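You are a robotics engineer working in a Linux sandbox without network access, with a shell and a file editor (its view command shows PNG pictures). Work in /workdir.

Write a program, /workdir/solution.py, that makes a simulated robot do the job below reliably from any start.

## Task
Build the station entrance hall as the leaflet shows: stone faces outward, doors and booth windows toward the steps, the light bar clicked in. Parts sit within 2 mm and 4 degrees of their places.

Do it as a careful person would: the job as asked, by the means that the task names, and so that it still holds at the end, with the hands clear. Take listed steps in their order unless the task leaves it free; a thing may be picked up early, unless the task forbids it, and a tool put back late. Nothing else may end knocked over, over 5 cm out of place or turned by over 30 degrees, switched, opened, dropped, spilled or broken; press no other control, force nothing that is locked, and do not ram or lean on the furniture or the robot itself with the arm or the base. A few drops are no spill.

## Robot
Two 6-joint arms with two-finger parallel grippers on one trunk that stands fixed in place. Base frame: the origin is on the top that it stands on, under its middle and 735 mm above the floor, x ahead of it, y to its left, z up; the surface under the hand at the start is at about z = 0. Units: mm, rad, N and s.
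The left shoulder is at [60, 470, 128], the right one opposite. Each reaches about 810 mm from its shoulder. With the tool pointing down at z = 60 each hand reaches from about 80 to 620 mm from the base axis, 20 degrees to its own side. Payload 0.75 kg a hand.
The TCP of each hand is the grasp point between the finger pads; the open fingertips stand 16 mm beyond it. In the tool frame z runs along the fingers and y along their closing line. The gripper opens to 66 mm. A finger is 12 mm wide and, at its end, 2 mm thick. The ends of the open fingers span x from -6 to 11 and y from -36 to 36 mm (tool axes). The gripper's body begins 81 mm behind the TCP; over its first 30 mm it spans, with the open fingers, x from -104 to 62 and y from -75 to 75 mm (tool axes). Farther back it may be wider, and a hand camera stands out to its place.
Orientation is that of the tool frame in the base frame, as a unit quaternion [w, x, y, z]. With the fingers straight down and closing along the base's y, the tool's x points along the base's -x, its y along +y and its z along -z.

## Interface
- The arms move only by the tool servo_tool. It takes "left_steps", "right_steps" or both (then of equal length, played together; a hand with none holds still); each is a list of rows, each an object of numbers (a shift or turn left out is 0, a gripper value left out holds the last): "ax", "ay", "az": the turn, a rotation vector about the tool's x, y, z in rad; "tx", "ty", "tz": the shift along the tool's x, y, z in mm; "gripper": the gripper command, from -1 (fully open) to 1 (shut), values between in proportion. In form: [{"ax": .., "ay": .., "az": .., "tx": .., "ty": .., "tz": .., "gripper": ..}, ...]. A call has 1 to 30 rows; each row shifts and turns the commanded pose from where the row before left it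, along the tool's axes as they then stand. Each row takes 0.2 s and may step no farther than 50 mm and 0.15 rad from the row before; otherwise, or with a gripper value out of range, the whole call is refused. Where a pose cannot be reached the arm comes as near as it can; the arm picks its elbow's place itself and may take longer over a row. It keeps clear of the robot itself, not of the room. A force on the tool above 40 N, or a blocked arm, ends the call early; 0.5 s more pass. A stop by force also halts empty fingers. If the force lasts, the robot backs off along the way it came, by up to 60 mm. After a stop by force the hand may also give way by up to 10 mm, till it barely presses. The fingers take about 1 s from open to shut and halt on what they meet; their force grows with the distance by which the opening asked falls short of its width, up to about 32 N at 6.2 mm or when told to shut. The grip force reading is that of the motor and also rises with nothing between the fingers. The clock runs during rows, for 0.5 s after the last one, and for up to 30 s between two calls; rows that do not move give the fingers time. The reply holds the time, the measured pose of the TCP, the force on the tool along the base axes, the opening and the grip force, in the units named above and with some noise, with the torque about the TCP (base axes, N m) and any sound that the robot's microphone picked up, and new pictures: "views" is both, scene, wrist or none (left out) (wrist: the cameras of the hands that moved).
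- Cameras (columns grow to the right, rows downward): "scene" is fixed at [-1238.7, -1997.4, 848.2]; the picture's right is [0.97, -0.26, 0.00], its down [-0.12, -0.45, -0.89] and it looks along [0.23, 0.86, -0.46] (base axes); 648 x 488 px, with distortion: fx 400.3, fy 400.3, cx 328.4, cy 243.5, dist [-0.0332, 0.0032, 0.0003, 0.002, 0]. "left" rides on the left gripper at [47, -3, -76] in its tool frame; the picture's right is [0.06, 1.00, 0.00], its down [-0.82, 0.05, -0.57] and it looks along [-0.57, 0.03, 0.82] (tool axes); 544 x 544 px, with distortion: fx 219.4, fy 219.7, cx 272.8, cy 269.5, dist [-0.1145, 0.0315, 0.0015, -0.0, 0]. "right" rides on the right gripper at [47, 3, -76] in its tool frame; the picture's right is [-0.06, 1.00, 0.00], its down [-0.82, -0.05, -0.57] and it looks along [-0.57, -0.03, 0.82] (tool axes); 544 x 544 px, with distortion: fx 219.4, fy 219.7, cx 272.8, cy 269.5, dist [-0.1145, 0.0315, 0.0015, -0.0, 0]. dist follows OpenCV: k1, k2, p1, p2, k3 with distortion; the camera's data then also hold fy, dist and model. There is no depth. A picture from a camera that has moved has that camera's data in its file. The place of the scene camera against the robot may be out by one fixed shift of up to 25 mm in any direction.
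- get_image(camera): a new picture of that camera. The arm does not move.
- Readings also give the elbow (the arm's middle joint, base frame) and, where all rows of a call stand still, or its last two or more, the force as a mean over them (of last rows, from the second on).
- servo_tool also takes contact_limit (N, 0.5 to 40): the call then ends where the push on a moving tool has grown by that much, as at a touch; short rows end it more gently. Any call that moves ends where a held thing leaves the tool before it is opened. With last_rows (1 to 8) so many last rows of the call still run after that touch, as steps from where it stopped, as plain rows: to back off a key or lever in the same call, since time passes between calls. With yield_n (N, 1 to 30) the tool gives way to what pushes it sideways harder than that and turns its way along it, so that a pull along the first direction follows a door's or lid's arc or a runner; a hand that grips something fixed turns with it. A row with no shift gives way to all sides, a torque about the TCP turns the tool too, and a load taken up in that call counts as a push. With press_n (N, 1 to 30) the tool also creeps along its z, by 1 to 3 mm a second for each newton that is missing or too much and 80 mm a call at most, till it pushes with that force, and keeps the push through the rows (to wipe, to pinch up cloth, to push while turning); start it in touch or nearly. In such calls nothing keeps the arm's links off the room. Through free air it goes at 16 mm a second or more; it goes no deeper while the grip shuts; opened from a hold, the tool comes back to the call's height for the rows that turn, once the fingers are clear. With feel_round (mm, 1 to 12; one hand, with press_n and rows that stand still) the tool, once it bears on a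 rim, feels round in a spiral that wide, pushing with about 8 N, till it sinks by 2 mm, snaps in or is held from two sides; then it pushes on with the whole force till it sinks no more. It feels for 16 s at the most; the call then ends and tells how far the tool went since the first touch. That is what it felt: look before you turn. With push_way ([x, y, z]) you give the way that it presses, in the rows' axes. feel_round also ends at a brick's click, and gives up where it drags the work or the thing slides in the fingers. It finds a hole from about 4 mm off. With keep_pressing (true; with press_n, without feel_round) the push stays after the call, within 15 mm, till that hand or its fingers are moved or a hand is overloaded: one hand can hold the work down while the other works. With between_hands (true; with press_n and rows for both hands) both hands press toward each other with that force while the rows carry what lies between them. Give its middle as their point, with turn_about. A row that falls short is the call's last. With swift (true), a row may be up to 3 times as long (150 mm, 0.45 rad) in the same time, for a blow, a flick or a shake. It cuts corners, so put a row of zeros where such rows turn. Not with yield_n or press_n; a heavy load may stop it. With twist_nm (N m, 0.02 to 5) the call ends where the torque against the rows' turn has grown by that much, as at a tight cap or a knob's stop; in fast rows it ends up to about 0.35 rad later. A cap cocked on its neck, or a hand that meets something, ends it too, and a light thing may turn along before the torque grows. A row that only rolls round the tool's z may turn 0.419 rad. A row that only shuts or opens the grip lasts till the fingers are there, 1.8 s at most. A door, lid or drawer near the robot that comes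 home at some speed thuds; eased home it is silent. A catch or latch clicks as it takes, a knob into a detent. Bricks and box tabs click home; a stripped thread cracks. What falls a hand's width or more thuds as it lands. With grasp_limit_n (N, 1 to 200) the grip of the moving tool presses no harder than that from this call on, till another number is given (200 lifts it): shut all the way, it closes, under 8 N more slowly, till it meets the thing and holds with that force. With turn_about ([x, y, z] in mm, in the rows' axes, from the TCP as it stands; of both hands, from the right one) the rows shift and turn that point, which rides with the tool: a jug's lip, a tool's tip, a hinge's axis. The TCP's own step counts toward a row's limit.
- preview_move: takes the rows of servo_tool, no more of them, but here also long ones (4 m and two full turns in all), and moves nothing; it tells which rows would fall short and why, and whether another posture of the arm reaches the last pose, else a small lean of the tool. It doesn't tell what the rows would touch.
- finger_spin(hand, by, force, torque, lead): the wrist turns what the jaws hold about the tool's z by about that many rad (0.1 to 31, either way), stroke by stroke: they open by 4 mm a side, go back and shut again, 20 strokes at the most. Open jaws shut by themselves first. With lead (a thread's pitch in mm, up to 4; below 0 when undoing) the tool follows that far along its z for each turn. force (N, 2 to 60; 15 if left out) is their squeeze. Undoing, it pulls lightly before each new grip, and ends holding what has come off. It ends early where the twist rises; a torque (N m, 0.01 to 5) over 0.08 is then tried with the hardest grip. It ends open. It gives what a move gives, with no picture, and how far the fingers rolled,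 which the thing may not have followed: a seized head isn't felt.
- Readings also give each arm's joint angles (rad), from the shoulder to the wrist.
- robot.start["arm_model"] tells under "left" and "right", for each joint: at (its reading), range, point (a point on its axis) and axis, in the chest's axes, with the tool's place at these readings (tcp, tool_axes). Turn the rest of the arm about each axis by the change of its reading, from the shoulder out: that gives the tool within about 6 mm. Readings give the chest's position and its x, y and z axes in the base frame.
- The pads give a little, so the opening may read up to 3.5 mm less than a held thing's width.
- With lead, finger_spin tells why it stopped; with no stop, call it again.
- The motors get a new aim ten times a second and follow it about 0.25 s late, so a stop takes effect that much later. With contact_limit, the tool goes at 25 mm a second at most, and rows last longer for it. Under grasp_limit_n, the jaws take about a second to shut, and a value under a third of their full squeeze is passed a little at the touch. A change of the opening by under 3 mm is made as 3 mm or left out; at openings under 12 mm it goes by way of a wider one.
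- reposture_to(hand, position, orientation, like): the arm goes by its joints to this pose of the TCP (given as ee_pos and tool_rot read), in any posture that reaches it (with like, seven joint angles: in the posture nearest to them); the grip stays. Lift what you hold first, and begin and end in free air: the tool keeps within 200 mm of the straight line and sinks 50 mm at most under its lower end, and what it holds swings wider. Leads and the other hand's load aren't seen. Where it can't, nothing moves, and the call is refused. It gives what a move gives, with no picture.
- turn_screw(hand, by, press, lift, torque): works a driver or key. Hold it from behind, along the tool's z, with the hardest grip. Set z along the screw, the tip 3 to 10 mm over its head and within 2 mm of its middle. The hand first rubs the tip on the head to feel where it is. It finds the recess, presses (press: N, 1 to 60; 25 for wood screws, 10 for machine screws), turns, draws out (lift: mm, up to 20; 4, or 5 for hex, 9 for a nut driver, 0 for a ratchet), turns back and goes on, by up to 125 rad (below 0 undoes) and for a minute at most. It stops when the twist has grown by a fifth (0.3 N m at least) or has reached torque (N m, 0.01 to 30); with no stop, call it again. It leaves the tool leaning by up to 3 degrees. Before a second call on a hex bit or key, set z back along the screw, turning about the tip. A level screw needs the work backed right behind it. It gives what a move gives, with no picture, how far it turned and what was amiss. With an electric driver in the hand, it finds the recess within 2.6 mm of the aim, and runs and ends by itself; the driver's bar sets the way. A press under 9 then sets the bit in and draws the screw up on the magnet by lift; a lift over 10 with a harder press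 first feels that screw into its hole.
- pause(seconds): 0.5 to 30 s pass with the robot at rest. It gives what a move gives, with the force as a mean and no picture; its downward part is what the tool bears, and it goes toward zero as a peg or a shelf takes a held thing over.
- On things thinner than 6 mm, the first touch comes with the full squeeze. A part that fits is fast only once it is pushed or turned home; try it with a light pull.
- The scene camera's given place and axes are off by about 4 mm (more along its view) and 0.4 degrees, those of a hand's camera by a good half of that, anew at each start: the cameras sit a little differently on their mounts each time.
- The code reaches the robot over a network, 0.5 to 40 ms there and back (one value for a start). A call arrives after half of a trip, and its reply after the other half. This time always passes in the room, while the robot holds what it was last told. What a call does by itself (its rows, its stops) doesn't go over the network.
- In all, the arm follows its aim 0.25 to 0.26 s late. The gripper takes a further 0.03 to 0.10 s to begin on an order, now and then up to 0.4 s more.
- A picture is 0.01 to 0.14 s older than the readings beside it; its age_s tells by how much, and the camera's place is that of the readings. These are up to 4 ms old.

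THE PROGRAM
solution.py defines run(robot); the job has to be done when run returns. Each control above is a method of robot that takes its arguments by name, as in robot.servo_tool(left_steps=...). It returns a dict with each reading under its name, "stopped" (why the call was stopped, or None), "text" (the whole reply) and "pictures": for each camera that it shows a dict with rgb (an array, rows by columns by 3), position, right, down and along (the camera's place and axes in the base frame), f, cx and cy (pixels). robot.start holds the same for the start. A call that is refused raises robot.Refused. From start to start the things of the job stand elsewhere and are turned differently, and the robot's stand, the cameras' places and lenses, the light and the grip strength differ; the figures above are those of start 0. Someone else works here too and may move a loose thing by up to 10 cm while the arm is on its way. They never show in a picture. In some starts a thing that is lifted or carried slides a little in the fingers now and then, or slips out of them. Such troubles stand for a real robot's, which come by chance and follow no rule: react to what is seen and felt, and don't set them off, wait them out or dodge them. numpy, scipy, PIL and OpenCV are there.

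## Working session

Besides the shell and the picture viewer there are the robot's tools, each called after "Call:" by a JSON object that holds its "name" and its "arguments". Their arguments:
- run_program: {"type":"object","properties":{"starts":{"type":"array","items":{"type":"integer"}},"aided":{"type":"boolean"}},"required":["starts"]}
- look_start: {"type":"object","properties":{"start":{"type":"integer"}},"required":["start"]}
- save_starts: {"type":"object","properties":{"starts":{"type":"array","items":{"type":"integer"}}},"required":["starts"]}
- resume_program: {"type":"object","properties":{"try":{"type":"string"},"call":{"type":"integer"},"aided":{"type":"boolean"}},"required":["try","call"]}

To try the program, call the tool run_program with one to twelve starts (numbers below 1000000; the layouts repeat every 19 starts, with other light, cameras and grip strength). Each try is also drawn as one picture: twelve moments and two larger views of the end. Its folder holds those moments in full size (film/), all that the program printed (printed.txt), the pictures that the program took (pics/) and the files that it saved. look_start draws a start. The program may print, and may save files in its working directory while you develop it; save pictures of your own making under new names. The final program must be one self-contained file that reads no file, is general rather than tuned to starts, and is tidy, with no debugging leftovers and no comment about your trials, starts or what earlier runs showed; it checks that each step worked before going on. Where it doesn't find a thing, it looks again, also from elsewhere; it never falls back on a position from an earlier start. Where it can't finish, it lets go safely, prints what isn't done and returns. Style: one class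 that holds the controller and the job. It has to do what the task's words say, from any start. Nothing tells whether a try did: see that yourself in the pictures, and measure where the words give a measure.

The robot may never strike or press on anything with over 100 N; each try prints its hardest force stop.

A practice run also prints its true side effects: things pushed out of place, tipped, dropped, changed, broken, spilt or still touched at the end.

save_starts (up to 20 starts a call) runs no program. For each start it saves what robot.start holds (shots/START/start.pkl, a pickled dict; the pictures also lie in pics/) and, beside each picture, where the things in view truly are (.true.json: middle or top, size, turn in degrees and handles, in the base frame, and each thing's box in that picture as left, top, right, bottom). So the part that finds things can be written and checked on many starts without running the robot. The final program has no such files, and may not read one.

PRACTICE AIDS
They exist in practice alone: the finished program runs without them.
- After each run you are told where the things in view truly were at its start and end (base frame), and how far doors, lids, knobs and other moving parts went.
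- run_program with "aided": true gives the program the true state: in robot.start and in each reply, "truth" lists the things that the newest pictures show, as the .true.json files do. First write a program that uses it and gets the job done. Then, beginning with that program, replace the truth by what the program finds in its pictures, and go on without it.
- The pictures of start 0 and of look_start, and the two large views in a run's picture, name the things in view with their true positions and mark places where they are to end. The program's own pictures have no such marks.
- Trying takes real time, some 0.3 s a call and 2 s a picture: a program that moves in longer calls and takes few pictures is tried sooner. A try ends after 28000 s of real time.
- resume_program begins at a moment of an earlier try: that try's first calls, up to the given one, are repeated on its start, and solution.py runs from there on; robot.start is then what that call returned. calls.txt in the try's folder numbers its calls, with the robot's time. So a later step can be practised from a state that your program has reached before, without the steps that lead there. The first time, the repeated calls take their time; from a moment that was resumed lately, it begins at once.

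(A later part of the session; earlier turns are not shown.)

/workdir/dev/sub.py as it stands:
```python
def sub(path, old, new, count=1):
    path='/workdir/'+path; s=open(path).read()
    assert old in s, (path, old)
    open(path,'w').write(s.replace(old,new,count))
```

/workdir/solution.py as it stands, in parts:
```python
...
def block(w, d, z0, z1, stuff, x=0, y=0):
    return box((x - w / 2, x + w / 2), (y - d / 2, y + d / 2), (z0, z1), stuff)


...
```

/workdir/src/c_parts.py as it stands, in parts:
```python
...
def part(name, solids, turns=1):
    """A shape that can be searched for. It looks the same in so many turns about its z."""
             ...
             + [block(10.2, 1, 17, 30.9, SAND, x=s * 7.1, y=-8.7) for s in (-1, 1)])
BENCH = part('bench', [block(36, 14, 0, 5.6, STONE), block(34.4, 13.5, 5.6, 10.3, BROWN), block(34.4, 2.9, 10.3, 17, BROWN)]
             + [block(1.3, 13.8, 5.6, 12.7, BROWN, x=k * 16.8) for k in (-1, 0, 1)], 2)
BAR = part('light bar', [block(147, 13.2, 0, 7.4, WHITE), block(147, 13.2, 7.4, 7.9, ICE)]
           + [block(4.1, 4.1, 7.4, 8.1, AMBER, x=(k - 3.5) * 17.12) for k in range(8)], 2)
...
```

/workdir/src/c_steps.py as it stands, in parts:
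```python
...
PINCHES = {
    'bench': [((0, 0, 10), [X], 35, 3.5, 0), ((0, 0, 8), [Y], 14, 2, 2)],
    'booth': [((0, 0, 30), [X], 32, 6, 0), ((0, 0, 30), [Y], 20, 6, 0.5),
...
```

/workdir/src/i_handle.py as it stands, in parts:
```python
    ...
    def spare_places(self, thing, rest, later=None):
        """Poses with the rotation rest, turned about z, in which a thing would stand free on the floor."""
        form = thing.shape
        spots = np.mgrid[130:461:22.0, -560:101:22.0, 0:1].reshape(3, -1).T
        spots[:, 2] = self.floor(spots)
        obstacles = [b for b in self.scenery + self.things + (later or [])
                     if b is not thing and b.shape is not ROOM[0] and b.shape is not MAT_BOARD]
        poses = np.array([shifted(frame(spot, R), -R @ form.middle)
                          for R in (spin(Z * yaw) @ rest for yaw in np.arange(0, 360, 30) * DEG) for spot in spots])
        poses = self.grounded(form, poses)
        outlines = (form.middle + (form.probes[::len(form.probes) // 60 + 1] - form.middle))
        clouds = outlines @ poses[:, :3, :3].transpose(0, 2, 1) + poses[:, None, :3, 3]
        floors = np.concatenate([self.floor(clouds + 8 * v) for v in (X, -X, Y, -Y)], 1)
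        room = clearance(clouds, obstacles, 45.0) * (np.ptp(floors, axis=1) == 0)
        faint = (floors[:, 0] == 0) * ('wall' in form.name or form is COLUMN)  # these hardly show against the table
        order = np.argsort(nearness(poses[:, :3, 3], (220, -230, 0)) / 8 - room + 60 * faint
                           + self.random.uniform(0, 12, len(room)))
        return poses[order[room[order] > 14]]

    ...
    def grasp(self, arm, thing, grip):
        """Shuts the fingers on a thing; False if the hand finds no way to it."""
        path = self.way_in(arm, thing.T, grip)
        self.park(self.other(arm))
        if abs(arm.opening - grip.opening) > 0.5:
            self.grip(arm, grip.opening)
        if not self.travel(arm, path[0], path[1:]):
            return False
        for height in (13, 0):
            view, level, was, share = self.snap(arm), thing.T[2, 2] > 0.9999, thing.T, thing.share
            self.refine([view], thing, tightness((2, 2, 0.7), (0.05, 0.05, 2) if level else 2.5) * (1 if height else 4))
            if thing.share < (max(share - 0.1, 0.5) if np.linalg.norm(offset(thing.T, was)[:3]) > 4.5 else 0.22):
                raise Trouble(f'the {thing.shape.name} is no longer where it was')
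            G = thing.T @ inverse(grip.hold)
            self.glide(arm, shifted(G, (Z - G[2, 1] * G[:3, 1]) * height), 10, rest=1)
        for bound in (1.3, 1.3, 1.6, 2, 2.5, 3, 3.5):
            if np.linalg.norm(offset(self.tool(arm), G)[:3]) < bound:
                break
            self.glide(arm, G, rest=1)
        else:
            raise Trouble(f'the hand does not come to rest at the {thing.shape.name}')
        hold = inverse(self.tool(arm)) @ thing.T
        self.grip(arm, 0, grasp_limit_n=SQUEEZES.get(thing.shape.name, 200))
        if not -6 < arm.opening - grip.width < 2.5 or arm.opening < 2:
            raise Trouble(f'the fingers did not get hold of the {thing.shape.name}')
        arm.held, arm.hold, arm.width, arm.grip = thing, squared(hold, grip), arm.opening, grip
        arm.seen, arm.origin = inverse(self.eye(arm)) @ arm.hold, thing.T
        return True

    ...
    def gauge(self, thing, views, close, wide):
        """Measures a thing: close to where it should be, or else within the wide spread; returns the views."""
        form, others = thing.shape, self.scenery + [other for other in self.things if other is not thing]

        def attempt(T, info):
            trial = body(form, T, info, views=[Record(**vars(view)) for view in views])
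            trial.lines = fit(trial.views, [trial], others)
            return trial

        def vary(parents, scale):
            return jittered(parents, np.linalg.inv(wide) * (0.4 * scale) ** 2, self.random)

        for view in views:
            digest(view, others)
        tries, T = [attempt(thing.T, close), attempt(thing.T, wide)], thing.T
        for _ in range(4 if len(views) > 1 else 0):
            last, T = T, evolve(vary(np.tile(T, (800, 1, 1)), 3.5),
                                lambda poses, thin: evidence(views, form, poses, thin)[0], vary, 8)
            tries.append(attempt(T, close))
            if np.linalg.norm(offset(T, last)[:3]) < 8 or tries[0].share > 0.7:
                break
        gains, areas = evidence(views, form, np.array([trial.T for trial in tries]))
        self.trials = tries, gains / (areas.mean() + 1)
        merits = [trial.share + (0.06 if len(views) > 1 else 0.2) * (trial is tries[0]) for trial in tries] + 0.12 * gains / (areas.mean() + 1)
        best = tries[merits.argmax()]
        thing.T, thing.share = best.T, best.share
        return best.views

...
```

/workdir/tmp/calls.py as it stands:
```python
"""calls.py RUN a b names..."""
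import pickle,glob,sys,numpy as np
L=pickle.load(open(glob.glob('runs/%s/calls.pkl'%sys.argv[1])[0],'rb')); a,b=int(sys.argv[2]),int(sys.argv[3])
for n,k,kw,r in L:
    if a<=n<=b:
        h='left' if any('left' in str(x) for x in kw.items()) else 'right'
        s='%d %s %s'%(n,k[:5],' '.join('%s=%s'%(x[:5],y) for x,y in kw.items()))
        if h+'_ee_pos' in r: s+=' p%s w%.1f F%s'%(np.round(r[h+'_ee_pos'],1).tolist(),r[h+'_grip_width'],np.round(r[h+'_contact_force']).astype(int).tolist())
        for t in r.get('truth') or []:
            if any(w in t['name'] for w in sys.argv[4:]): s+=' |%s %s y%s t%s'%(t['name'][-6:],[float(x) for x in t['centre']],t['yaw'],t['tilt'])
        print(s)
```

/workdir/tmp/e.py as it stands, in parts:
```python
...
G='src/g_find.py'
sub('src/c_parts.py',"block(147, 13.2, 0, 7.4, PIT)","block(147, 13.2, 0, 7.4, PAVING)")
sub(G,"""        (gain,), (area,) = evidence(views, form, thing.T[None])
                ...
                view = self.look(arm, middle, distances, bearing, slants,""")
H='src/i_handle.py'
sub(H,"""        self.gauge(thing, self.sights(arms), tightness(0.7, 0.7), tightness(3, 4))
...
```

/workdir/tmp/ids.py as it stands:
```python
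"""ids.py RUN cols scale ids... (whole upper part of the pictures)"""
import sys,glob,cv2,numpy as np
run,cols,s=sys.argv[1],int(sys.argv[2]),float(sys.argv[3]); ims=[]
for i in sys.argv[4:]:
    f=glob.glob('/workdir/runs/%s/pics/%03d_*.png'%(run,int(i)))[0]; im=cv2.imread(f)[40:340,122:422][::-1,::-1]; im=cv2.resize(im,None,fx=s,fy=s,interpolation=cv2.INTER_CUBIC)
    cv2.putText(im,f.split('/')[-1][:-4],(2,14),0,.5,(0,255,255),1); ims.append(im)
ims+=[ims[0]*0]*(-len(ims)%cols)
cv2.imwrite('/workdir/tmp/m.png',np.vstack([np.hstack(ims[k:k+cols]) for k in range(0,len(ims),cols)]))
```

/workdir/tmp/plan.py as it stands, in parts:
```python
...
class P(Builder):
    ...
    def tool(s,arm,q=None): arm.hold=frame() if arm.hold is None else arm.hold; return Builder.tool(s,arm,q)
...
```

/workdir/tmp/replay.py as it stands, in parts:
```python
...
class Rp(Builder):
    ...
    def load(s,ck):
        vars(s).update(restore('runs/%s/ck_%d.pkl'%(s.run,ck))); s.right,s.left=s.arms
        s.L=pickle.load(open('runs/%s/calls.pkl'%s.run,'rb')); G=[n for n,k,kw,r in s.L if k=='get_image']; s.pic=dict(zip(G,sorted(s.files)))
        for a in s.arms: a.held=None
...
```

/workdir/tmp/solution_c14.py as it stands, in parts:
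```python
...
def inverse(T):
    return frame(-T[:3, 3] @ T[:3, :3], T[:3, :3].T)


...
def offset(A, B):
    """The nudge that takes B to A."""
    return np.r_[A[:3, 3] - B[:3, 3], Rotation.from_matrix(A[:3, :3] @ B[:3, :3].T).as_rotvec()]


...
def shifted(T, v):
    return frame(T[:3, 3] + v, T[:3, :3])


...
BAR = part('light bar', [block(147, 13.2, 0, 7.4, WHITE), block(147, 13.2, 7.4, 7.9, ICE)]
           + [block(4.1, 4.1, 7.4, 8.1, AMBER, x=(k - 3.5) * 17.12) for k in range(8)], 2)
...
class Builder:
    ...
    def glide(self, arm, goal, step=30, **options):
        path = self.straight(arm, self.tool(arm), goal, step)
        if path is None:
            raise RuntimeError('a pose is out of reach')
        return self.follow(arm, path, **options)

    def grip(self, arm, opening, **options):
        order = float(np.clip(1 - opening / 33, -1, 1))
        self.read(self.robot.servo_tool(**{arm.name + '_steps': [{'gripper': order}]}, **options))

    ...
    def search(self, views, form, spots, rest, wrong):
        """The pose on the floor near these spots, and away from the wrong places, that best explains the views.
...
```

```bash
cd /workdir && grep -l "left the tool" runs/0[3-4]*/log.txt runs/0[3-4]*/printed.txt 2>/dev/null | tr '\n' ' '; echo; ls -d runs/03[0-9]* runs/04* | wc -l; for s in 79 85 86; do n=$(grep -o "#[0-9]* STOP/NOTE stopped in row [0-9]* (right hand): the held" runs/043_start$s/log.txt | grep -o "#[0-9]*" | tr -d '#'); echo "== $s $n"; python tmp/calls.py 043_start$s $((n-4)) $((n+1)) | cut -c1-200; grep -A3 "#$n STOP" runs/043_start$s/log.txt | tail -n 2| cut -c1-170; done; grep -c "DROP" runs/042*/log.txt | tr '\n' ' '
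```

```text
runs/032_start15/log.txt runs/032_start16/log.txt runs/042_start73/log.txt runs/042_start77/log.txt runs/042_start78/log.txt runs/043_start79/log.txt runs/043_start85/log.txt runs/043_start86/log.txt 
74
== 79 697
693 servo right=2 p[126.3, -259.9, 20.9] w24.7 F[1, 3, -1]
694 servo right=1 grasp=200 p[125.8, -260.9, 20.9] w12.0 F[1, 2, 1]
695 servo right=4 p[124.3, -261.6, 60.5] w12.0 F[0, 0, -3]
696 previ right=20
697 servo right=20 p[154.0, -182.1, 169.7] w0.0 F[1, 1, 1]
698 servo right=1 p[154.0, -182.1, 169.7] w14.9 F[0, 0, 0]
#704 1061s c251 inspect light bar merit 0.78 share 0.75 front 0.0 at (151.5 -195.0 10.8) yaw 134.7 tilt 175.2
#712 1097s c274 inspect turret merit 0.71 share 0.72 front 0.0 at (160.6 -144.6 13.6) yaw -99.9 tilt 88.1 truth [ 161. -145.   13.] 171 87
== 85 123
119 servo right=2 p[193.1, 48.0, 30.7] w26.4 F[1, 4, 0]
120 servo right=1 grasp=200 p[192.6, 48.4, 28.8] w12.7 F[1, 4, 0]
121 servo right=4 p[192.2, 48.2, 62.6] w12.7 F[1, 0, -1]
122 previ right=26
123 servo right=30 p[181.2, 10.5, 155.3] w0.0 F[-1, -2, -1]
124 servo right=1 p[181.2, 10.2, 155.3] w15.0 F[-1, -2, -2]
#130 231s c80 inspect bench merit 0.67 share 0.60 front 0.0 at (135.7 14.0 9.4) yaw 12.7 tilt 0.0 truth [136.  13.   9.] -167 0
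#130 231s c81 take right bench point [ 0  0 10] axis [-1. -0. -0.] cost 0.0 tool z [ 0.  0. -1.] x [ 0.21 -0.98  0.  ]
== 86 144
140 servo right=2 p[152.8, -40.0, 26.4] w25.7 F[0, 1, 2]
141 servo right=1 grasp=200 p[152.8, -40.1, 26.1] w11.9 F[-2, 0, 5]
142 servo right=4 p[153.0, -40.5, 64.8] w11.9 F[0, 0, -2]
143 previ right=17
144 servo right=25 p[243.9, -142.2, 116.5] w0.0 F[-1, -2, 0]
145 servo right=1 p[244.5, -142.0, 116.8] w15.1 F[0, 1, 1]
#151 278s c105 inspect bench merit 0.87 share 0.75 front 0.0 at (212.4 -126.8 17.8) yaw -22.0 tilt 0.0 truth [ 213. -127.   18.] -22 0
#151 278s c106 take right bench point [ 0  0 10] axis [-1. -0. -0.] cost 1.6 tool z [ 0.07  0.16 -0.98] x [-0.41 -0.89 -0.17]
runs/042_start66/log.txt:3 runs/042_start72/log.txt:1 runs/042_start73/log.txt:2 runs/042_start74/log.txt:1 runs/042_start75/log.txt:1 runs/042_start76/log.txt:5 runs/042_start77/log.txt:4 runs/042_start78/log.txt:3 
```

```bash
cd /workdir && ls runs/043_start79/pics | grep png | awk -F_ '$1>=700' | sort -n | head -60 | tr '\n' ' '; python - <<'E'
import pickle,glob,os
L=pickle.load(open('runs/043_start79/calls.pkl','rb')); G=[n for n,k,kw,r in L if k=='get_image']
F=sorted(int(os.path.basename(f).split('_')[0]) for f in glob.glob('runs/043_start79/pics/*.png') if not os.path.basename(f).startswith('000'))
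P=dict(zip(G,F)); ids=[P[max(c for c in G if c<=x)] for x in (683,704,740,824,852,1179)]; print(); print(ids)
os.system('python tmp/ids.py 043_start79 3 1.1 '+' '.join(map(str,ids)))
E
```

```text
703_right.png 704_left.png 707_right.png 708_left.png 713_right.png 714_left.png 717_right.png 718_left.png 720_right.png 721_left.png 725_right.png 726_left.png 733_right.png 736_right.png 740_right.png 742_right.png 755_right.png 758_right.png 763_right.png 766_right.png 770_right.png 772_right.png 782_right.png 792_right.png 795_right.png 801_right.png 803_right.png 813_right.png 823_right.png 826_right.png 834_right.png 836_right.png 843_right.png 852_right.png 855_right.png 862_right.png 864_right.png 870_right.png 879_right.png 882_right.png 890_right.png 892_right.png 899_right.png 908_right.png 911_right.png 915_right.png 917_right.png 926_right.png 927_left.png 930_right.png 931_left.png 945_right.png 946_left.png 949_right.png 950_left.png 963_right.png 964_left.png 967_right.png 968_left.png 981_right.png 
[736, 758, 795, 882, 911, 1243]
```

View /workdir/tmp/m.png

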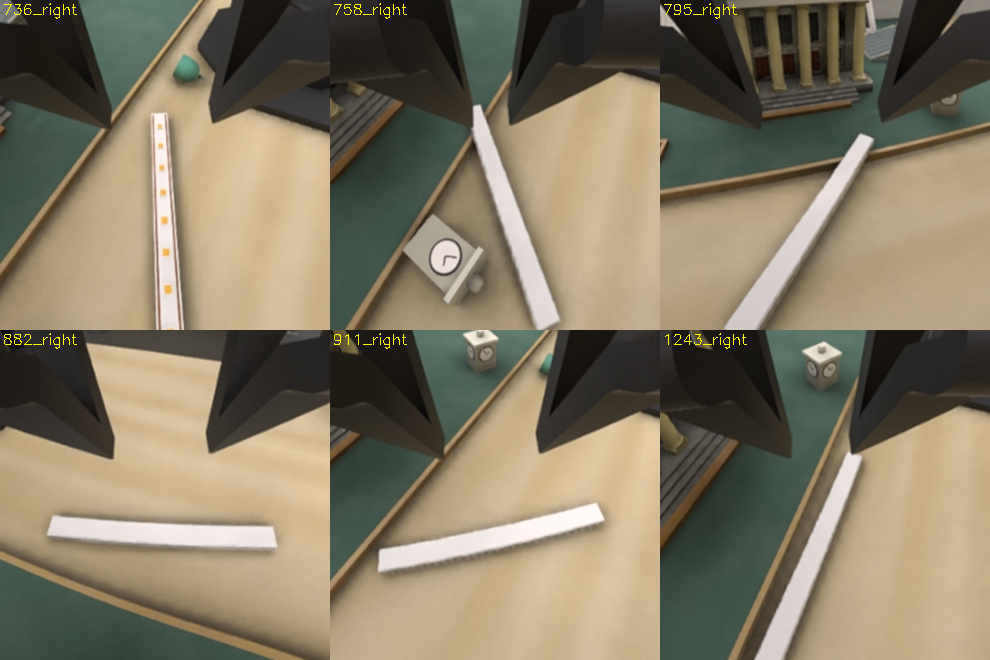

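```bash
cd /workdir && for r in 032_start15 032_start16 042_start73 042_start77 042_start78 043_start85 043_start86; do echo "== $r"; grep -B14 "STOP/NOTE.*left the tool" runs/$r/log.txt | grep "take \|taken\|left the tool\|DROP" | cut -c1-150; done; echo; grep -h "has left the fingers" runs/03[0-9]*/log.txt runs/041*/log.txt runs/035*/printed.txt | sort | uniq -c
```

```text
== 032_start15
#402 589s c131 take right side wall point [ 0  0 70] axis [1. 0. 0.] cost 8.5 tool z [ 0.16 -0.46 -0.87] x [ 0.25 -0.84  0.48]
#410 610s c131   taken opening 44.8 [0.1 0.0 -0.4 | -0.0 -0.1 -0.0]
   #415 STOP/NOTE stopped in row 27 (right hand): the held thing left the tool; the commanded pose is now the measured one | stopped in row 27 (right 
== 032_start16
   #557 STOP/NOTE stopped in row 9 (right hand): the held thing left the tool; the commanded pose is now the measured one | heard: thud / stopped in r
== 042_start73
#972 1813s c664 take left side wall point [ 0  0 70] axis [1. 0. 0.] cost 7.8 tool z [ 0.14  0.66 -0.74] x [ 0.1  -0.75 -0.65]
#980 1824s c665   taken opening 47.8 [-0.7 -0.0 -0.9 | 0.0 -0.3 0.0]
   #993 STOP/NOTE stopped in row 4 (left hand): the held thing left the tool; the commanded pose is now the measured one | stops so far: 5, the hardes
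== 042_start77
#67 107s c38 take right light bar point [0 0 5] axis [-0. -1. -0.] cost 0.0 tool z [ 0.  0. -1.] x [-0.34  0.94  0.  ]
#82 129s c38   taken opening 11.7 [0.7 -0.0 2.6 | 0.0 0.2 -0.0]
   #83 STOP/NOTE stopped in row 3 (right hand): the held thing left the tool; the commanded pose is now the measured one | stopped in row 3 (right han
== 042_start78
#264 423s c97 take right window wall point [ 0  0 84] axis [0. 1. 0.] cost 0.4 tool z [ 0.01  0.34 -0.94] x [0.02 0.94 0.34]
#276 435s c98   taken opening 4.5 [-0.8 -0.0 0.3 | 0.0 -0.2 -0.0]
#280 447s c99 DROP window wall from [ 423. -197.   43.]
   #296 STOP/NOTE stopped in row 26 (right hand): the held thing left the tool; the commanded pose is now the measured one | stopped in row 26 (right 
== 043_start85
#111 203s c77 take right bench point [0 0 8] axis [-0. -1. -0.] cost 3.9 tool z [ 0.32  0.11 -0.94] x [-0.89 -0.31 -0.34]
#120 214s c77   taken opening 12.7 [0.1 0.0 -0.6 | -0.0 -0.1 -0.0]
   #123 STOP/NOTE stopped in row 5 (right hand): the held thing left the tool; the commanded pose is now the measured one | stopped in row 5 (right ha
== 043_start86
#106 203s c98 take right dome point [0 0 8] axis [-0.26 -0.97 -0.  ] cost 0.0 tool z [ 0.  0. -1.] x [ 0.99 -0.11  0.  ]
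#117 229s c98   taken opening 22.7 [-0.4 -0.0 -0.7 | 0.0 -0.2 0.0]
#133 253s c102 take right bench point [0 0 8] axis [0. 1. 0.] cost 3.6 tool z [ 0.17 -0.   -0.98] x [-0.98  0.02 -0.17]
#141 264s c103   taken opening 11.9 [-0.3 0.0 -0.5 | -0.0 0.1 -0.0]
   #144 STOP/NOTE stopped in row 12 (right hand): the held thing left the tool; the commanded pose is now the measured one | stopped in row 12 (right 
```

```bash
cd /workdir && python - <<'E'
import glob,re,collections
rows=[]
for f in sorted(glob.glob('runs/03[0-9]*/log.txt')+glob.glob('runs/04*/log.txt')):
    cur=None
    for l in open(f):
        m=re.search(r'take (\w+) (.+?) point \[(.*?)\] axis \[(.*?)\] cost ([\d.]+) tool z \[(.*?)\]',l)
        if m: cur=dict(run=f[5:-8],name=m[2],point=m[3].split(),axis=[abs(float(x)) for x in m[4].split()],cost=float(m[5]),tz=float(m[6].split()[2]),slip=0,ok=0,drop=0); rows.append(cur); continue
        if cur is None: continue
        m=re.search(r'taken opening ([\d.]+) \[(.*?)\|',l)
        if m: cur.update(ok=1,w=float(m[1]),off=[float(x) for x in m[2].split()])
        if 'DROP' in l: cur['drop']=1
        if not cur['drop'] and ('left the tool' in l or 'has left the fingers' in l): cur['slip']=1
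R=[r for r in rows if r['ok']]
C=collections.defaultdict(lambda:[0,0])
for r in R:
    k=(r['name'],r['point'][2],'Y' if r['axis'][1]>.99 else 'X' if r['axis'][0]>.99 else 'o'); C[k][0]+=1; C[k][1]+=r['slip']
for k,v in sorted(C.items()): print(k,v)
for r in R:
    if r['slip']: print(r)
print('bar z offsets',sorted((r['off'][2],r['slip'],r['cost']) for r in R if r['name']=='light bar')[-14:])
print('bench Y',[(r['run'],r['off'][2],r['cost'],r['w'],r['slip']) for r in R if r['name']=='bench' and r['axis'][1]>.99])
E
```

```text
('bench', '10', 'X') [137, 1]
('bench', '8', 'Y') [20, 2]
('booth', '16', 'Y') [1, 0]
('booth', '30', 'X') [21, 0]
('booth', '30', 'Y') [47, 0]
('ceiling frame', '12', 'Y') [45, 0]
('column', '60', 'X') [1, 0]
('column', '60', 'o') [1, 0]
('column', '86', 'X') [18, 0]
('column', '86', 'Y') [261, 0]
('dome', '8', 'X') [10, 0]
('dome', '8', 'Y') [9, 0]
('dome', '8', 'o') [28, 0]
('door wall', '84', 'Y') [48, 0]
('light bar', '5', 'Y') [102, 2]
('roof', '38', 'X') [49, 0]
('side wall', '70', 'X') [4, 2]
('side wall', '84', 'Y') [111, 0]
('turret', '17', 'X') [2, 0]
('turret', '30', 'X') [28, 0]
('turret', '30', 'Y') [32, 0]
('window wall', '84', 'Y') [61, 0]
{'run': '032_start15', 'name': 'side wall', 'point': ['0', '0', '70'], 'axis': [1.0, 0.0, 0.0], 'cost': 8.5, 'tz': -0.87, 'slip': 1, 'ok': 1, 'drop': 0, 'w': 44.8, 'off': [0.1, 0.0, -0.4]}
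{'run': '032_start16', 'name': 'bench', 'point': ['0', '0', '10'], 'axis': [1.0, 0.0, 0.0], 'cost': 1.6, 'tz': -0.98, 'slip': 1, 'ok': 1, 'drop': 0, 'w': 34.8, 'off': [-3.3, -0.0, -7.1]}
{'run': '042_start73', 'name': 'side wall', 'point': ['0', '0', '70'], 'axis': [1.0, 0.0, 0.0], 'cost': 7.8, 'tz': -0.74, 'slip': 1, 'ok': 1, 'drop': 0, 'w': 47.8, 'off': [-0.7, -0.0, -0.9]}
{'run': '042_start77', 'name': 'light bar', 'point': ['0', '0', '5'], 'axis': [0.0, 1.0, 0.0], 'cost': 0.0, 'tz': -1.0, 'slip': 1, 'ok': 1, 'drop': 0, 'w': 11.7, 'off': [0.7, -0.0, 2.6]}
{'run': '043_start79', 'name': 'light bar', 'point': ['0', '0', '5'], 'axis': [0.0, 1.0, 0.0], 'cost': 0.0, 'tz': -1.0, 'slip': 1, 'ok': 1, 'drop': 0, 'w': 12.0, 'off': [-1.2, 0.0, 1.5]}
{'run': '043_start85', 'name': 'bench', 'point': ['0', '0', '8'], 'axis': [0.0, 1.0, 0.0], 'cost': 3.9, 'tz': -0.94, 'slip': 1, 'ok': 1, 'drop': 0, 'w': 12.7, 'off': [0.1, 0.0, -0.6]}
{'run': '043_start86', 'name': 'bench', 'point': ['0', '0', '8'], 'axis': [0.0, 1.0, 0.0], 'cost': 3.6, 'tz': -0.98, 'slip': 1, 'ok': 1, 'drop': 0, 'w': 11.9, 'off': [-0.3, 0.0, -0.5]}
bar z offsets [(0.7, 0, 0.0), (0.7, 0, 0.0), (0.7, 0, 3.0), (0.8, 0, 0.0), (1.0, 0, 0.0), (1.1, 0, 0.0), (1.1, 0, 1.9), (1.1, 0, 2.3), (1.2, 0, 0.0), (1.5, 1, 0.0), (1.6, 0, 0.0), (2.2, 0, 1.9), (2.4, 0, 0.1), (2.6, 1, 0.0)]
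bench Y [('030_start10', -1.4, 3.5, 11.8, 0), ('031_start10', -0.2, 3.6, 11.8, 0), ('031_start16', -0.6, 3.5, 12.7, 0), ('031_start9', 0.3, 3.9, 11.7, 0), ('032_start1', -2.1, 8.4, 12.8, 0), ('032_start13', -1.2, 3.5, 11.9, 0), ('032_start16', -0.1, 3.5, 12.7, 0), ('033_start37', -0.3, 3.6, 11.9, 0), ('034_start20', -1.1, 9.5, 12.9, 0), ('034_start32', -1.1, 3.5, 11.9, 0), ('034_start35', -0.7, 3.5, 12.6, 0), ('034_start56', -1.2, 3.9, 11.7, 0), ('041_start58', -0.2, 8.4, 12.9, 0), ('041_start67', -0.4, 3.6, 11.9, 0), ('042_start66', -0.8, 3.9, 11.8, 0), ('042_start73', -0.4, 3.5, 12.7, 0), ('042_start75', -0.0, 3.9, 11.6, 0), ('042_start77', 0.7, 8.4, 12.9, 0), ('043_start85', -0.6, 3.9, 12.7, 1), ('043_start86', -0.5, 3.6, 11.9, 1)]
```

```bash
cd /workdir && python - <<'E'
import sys; sys.path.insert(0,'dev')
from sub import sub
sub('src/c_steps.py','''((0, 0, 8), [Y], 14, 2, 2)]''','''((0, 0, 5.5), [Y], 14, 3.5, 4)]''')
sub('src/i_handle.py','''        hold = inverse(self.tool(arm)) @ thing.T
        self.grip(arm, 0,''','''        for sink in (1.5, 2.5, 3.5) * (thing.shape is BAR):  # so flat a part is taken as deep as the floor allows
            if offset(self.tool(arm), G)[2] > -0.4:
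                self.glide(arm, shifted(G, -Z * sink), 3, rest=1, touching=True)
        hold = inverse(self.tool(arm)) @ thing.T
        self.grip(arm, 0,''')
E
cat tmp/plan.py | cut -c1-220; export OMP_NUM_THREADS=1; (timeout 400 bash tmp/r.sh plan 1 9 10 > tmp/pA.txt 2>&1 & timeout 400 bash tmp/r.sh plan 13 16 18 > tmp/pB.txt 2>&1; wait); cut -c1-200 tmp/pA.txt tmp/pB.txt | grep -i "bench\|error\|no \|fail\|layout\|^[0-9]* *$" | head -60
```

```text
"""offline planning of whole jobs"""
from gv import *
class P(Builder):
    def __init__(s,n):
        s.start=pickle.load(open(f'shots/{n}/start.pkl','rb')); Builder.__init__(s,s); T=upright(352,-200-100*(n in(13,14,15)),21,-90*DEG)
        s.plate=body(PLATE,T,place=T); s.scenery+=[body(f,T) for f in BOARD]+[s.plate]
        s.things=[body(FORMS[k],T,done=False,racked=False,doubted=False) for k,T in pickle.load(open('tmp/lay/%d.pkl'%n,'rb'))]
        for a in s.arms: s.park(a)
        s.keep_out=[]
    def park(s,arm): arm.q=s.readings_for(arm,HOMES[arm.name])
    def recover(s): pass
    def loose(s,form):
        C=[t for t in s.things if t.shape is form and not t.done]
        if not C: raise Trouble('MISSING')
        return min(C,key=lambda t:nearness(t.T[:3,3],SHOULDER['right']))
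    def bring(s,arm,T): pass
    def tool(s,arm,q=None): arm.hold=frame() if arm.hold is None else arm.hold; return Builder.tool(s,arm,q)
    def inspect(s,t): return t
    Refused=KeyError
    def grasp(s,arm,thing,grip): s.cur=thing; s.o=' %s(%d %d %s)%s%.0f'%(thing.shape.name[:5],*thing.T[:2,3],up(thing.T),arm.name[0],grip.cost); s.c=grip.cost; return True
    def set_down(s,arm,T):
        if T[2,2]>.9: T=s.grounded(s.cur.shape,upright(*T[:3,3],heading(T) if abs(T[2,0])<.1 else np.arctan2(-T[0,1],T[1,1]))[None])[0]
        s.cur.T=T; s.deposits.append(T[:3,3]); s.out+=s.o+'>(%d %d %s)'%(*T[:2,3],up(T))
    def seat(s,step,base,place):
        s.cur.T=s.cur.place=place; s.cur.done=step
        if s.c>1.2: s.out+=s.o+'!'
def up(T): return '%s%s'%('-+'[int(T[2,np.abs(T[2,:3]).argmax()]>0)],'xyz'[np.abs(T[2,:3]).argmax()])
if __name__=='__main__':
  for n in map(int,sys.argv[1:]):
    b=P(n); b.out=''; t0=time.time(); b.set_up=lambda:None; b.straighten=lambda x:None; b.build()
    print(n,b.out,'%.0fs'%(time.time()-t0),flush=True)
1  light(458 -75 +z)r0>(130 -76 +z) bench(451 43 +z)l10>(130 56 +z) 24s
9  bench(194 53 +z)r6>(218 -230 +z) booth(175 -4 -x)r4>(213 -234 -x) booth(213 -234 -x)r3! 16s
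10  turre(474 -186 +z)r0>(218 -230 +z) dome(476 -255 +z)r0>(152 -296 +z) bench(149 -39 +z)r4>(218 -296 +z) 23s
16  light(458 -199 +z)r0>(130 -54 +z) bench(183 -413 +z)r5>(150 -273 +z) bench(65 108 +z)r2! 16s
18  light(458 -199 +z)r0>(152 -208 +z) bench(95 -327 +z)r2! bench(164 -69 +z)r2! 18s
```

```bash
cd /workdir && grep "^13" tmp/pB.txt | cut -c1-200; python - <<'E'
import sys; sys.path.insert(0,'dev')
from sub import sub
sub('src/i_handle.py','''        merits = [trial.share + (0.06 if len(views) > 1 else 0.2) * (trial is tries[0]) for trial in tries] + 0.12 * gains / (areas.mean() + 1)
''','''        merits = [trial.share for trial in tries] + 0.12 * gains / (areas.mean() + 1)
        merits[0] += 0.06 if len(views) > 1 else 0.2
''')
sub('src/i_handle.py','''        outlines = (form.middle + (form.probes[::len(form.probes) // 60 + 1] - form.middle))
''','''        outlines = form.probes[::len(form.probes) // 60 + 1]
''')
sub('src/c_parts.py','''BENCH = part('bench', [block(36, 14, 0, 5.6, STONE), block(34.4, 13.5, 5.6, 10.3, BROWN), block(34.4, 2.9, 10.3, 17, BROWN)]
''','''BENCH = part('bench', [block(36, 14, 0, 5.6, STONE), block(34.4, 13.5, 5.6, 10.3, BROWN),
                       block(34.4, 2.9, 10.3, 17, BROWN)]
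''')
E
python dev/build.py && python -m py_compile solution.py && awk 'length>124{print FILENAME": "FNR": "length}' solution.py; grep -n "print(\|open(\|import \|^class \|truth" solution.py; python -m pyflakes solution.py 2>&1 | head; cp solution.py tmp/solution_044.py
```

```text
13  light(459 -221 +z)r0>(130 -76 +z) 27s
solution.py: 474: 127
solution.py: 1106: 125
solution.py: 1399: 125
solution.py: 1522: 126
6:from itertools import islice, product
7:from types import SimpleNamespace as Record
9:import cv2
10:import numpy as np
11:from scipy.spatial import ConvexHull
12:from scipy.spatial.transform import Rotation
876:class Builder:
1935:                print(f'Setback: {trouble}.')
1947:                print('Not done: the upper storeys stand off the middle of the plate.')
1950:            print(f'Not done: the {step.form.name} is not in its place.')
python3.13: No module named pyflakes
```

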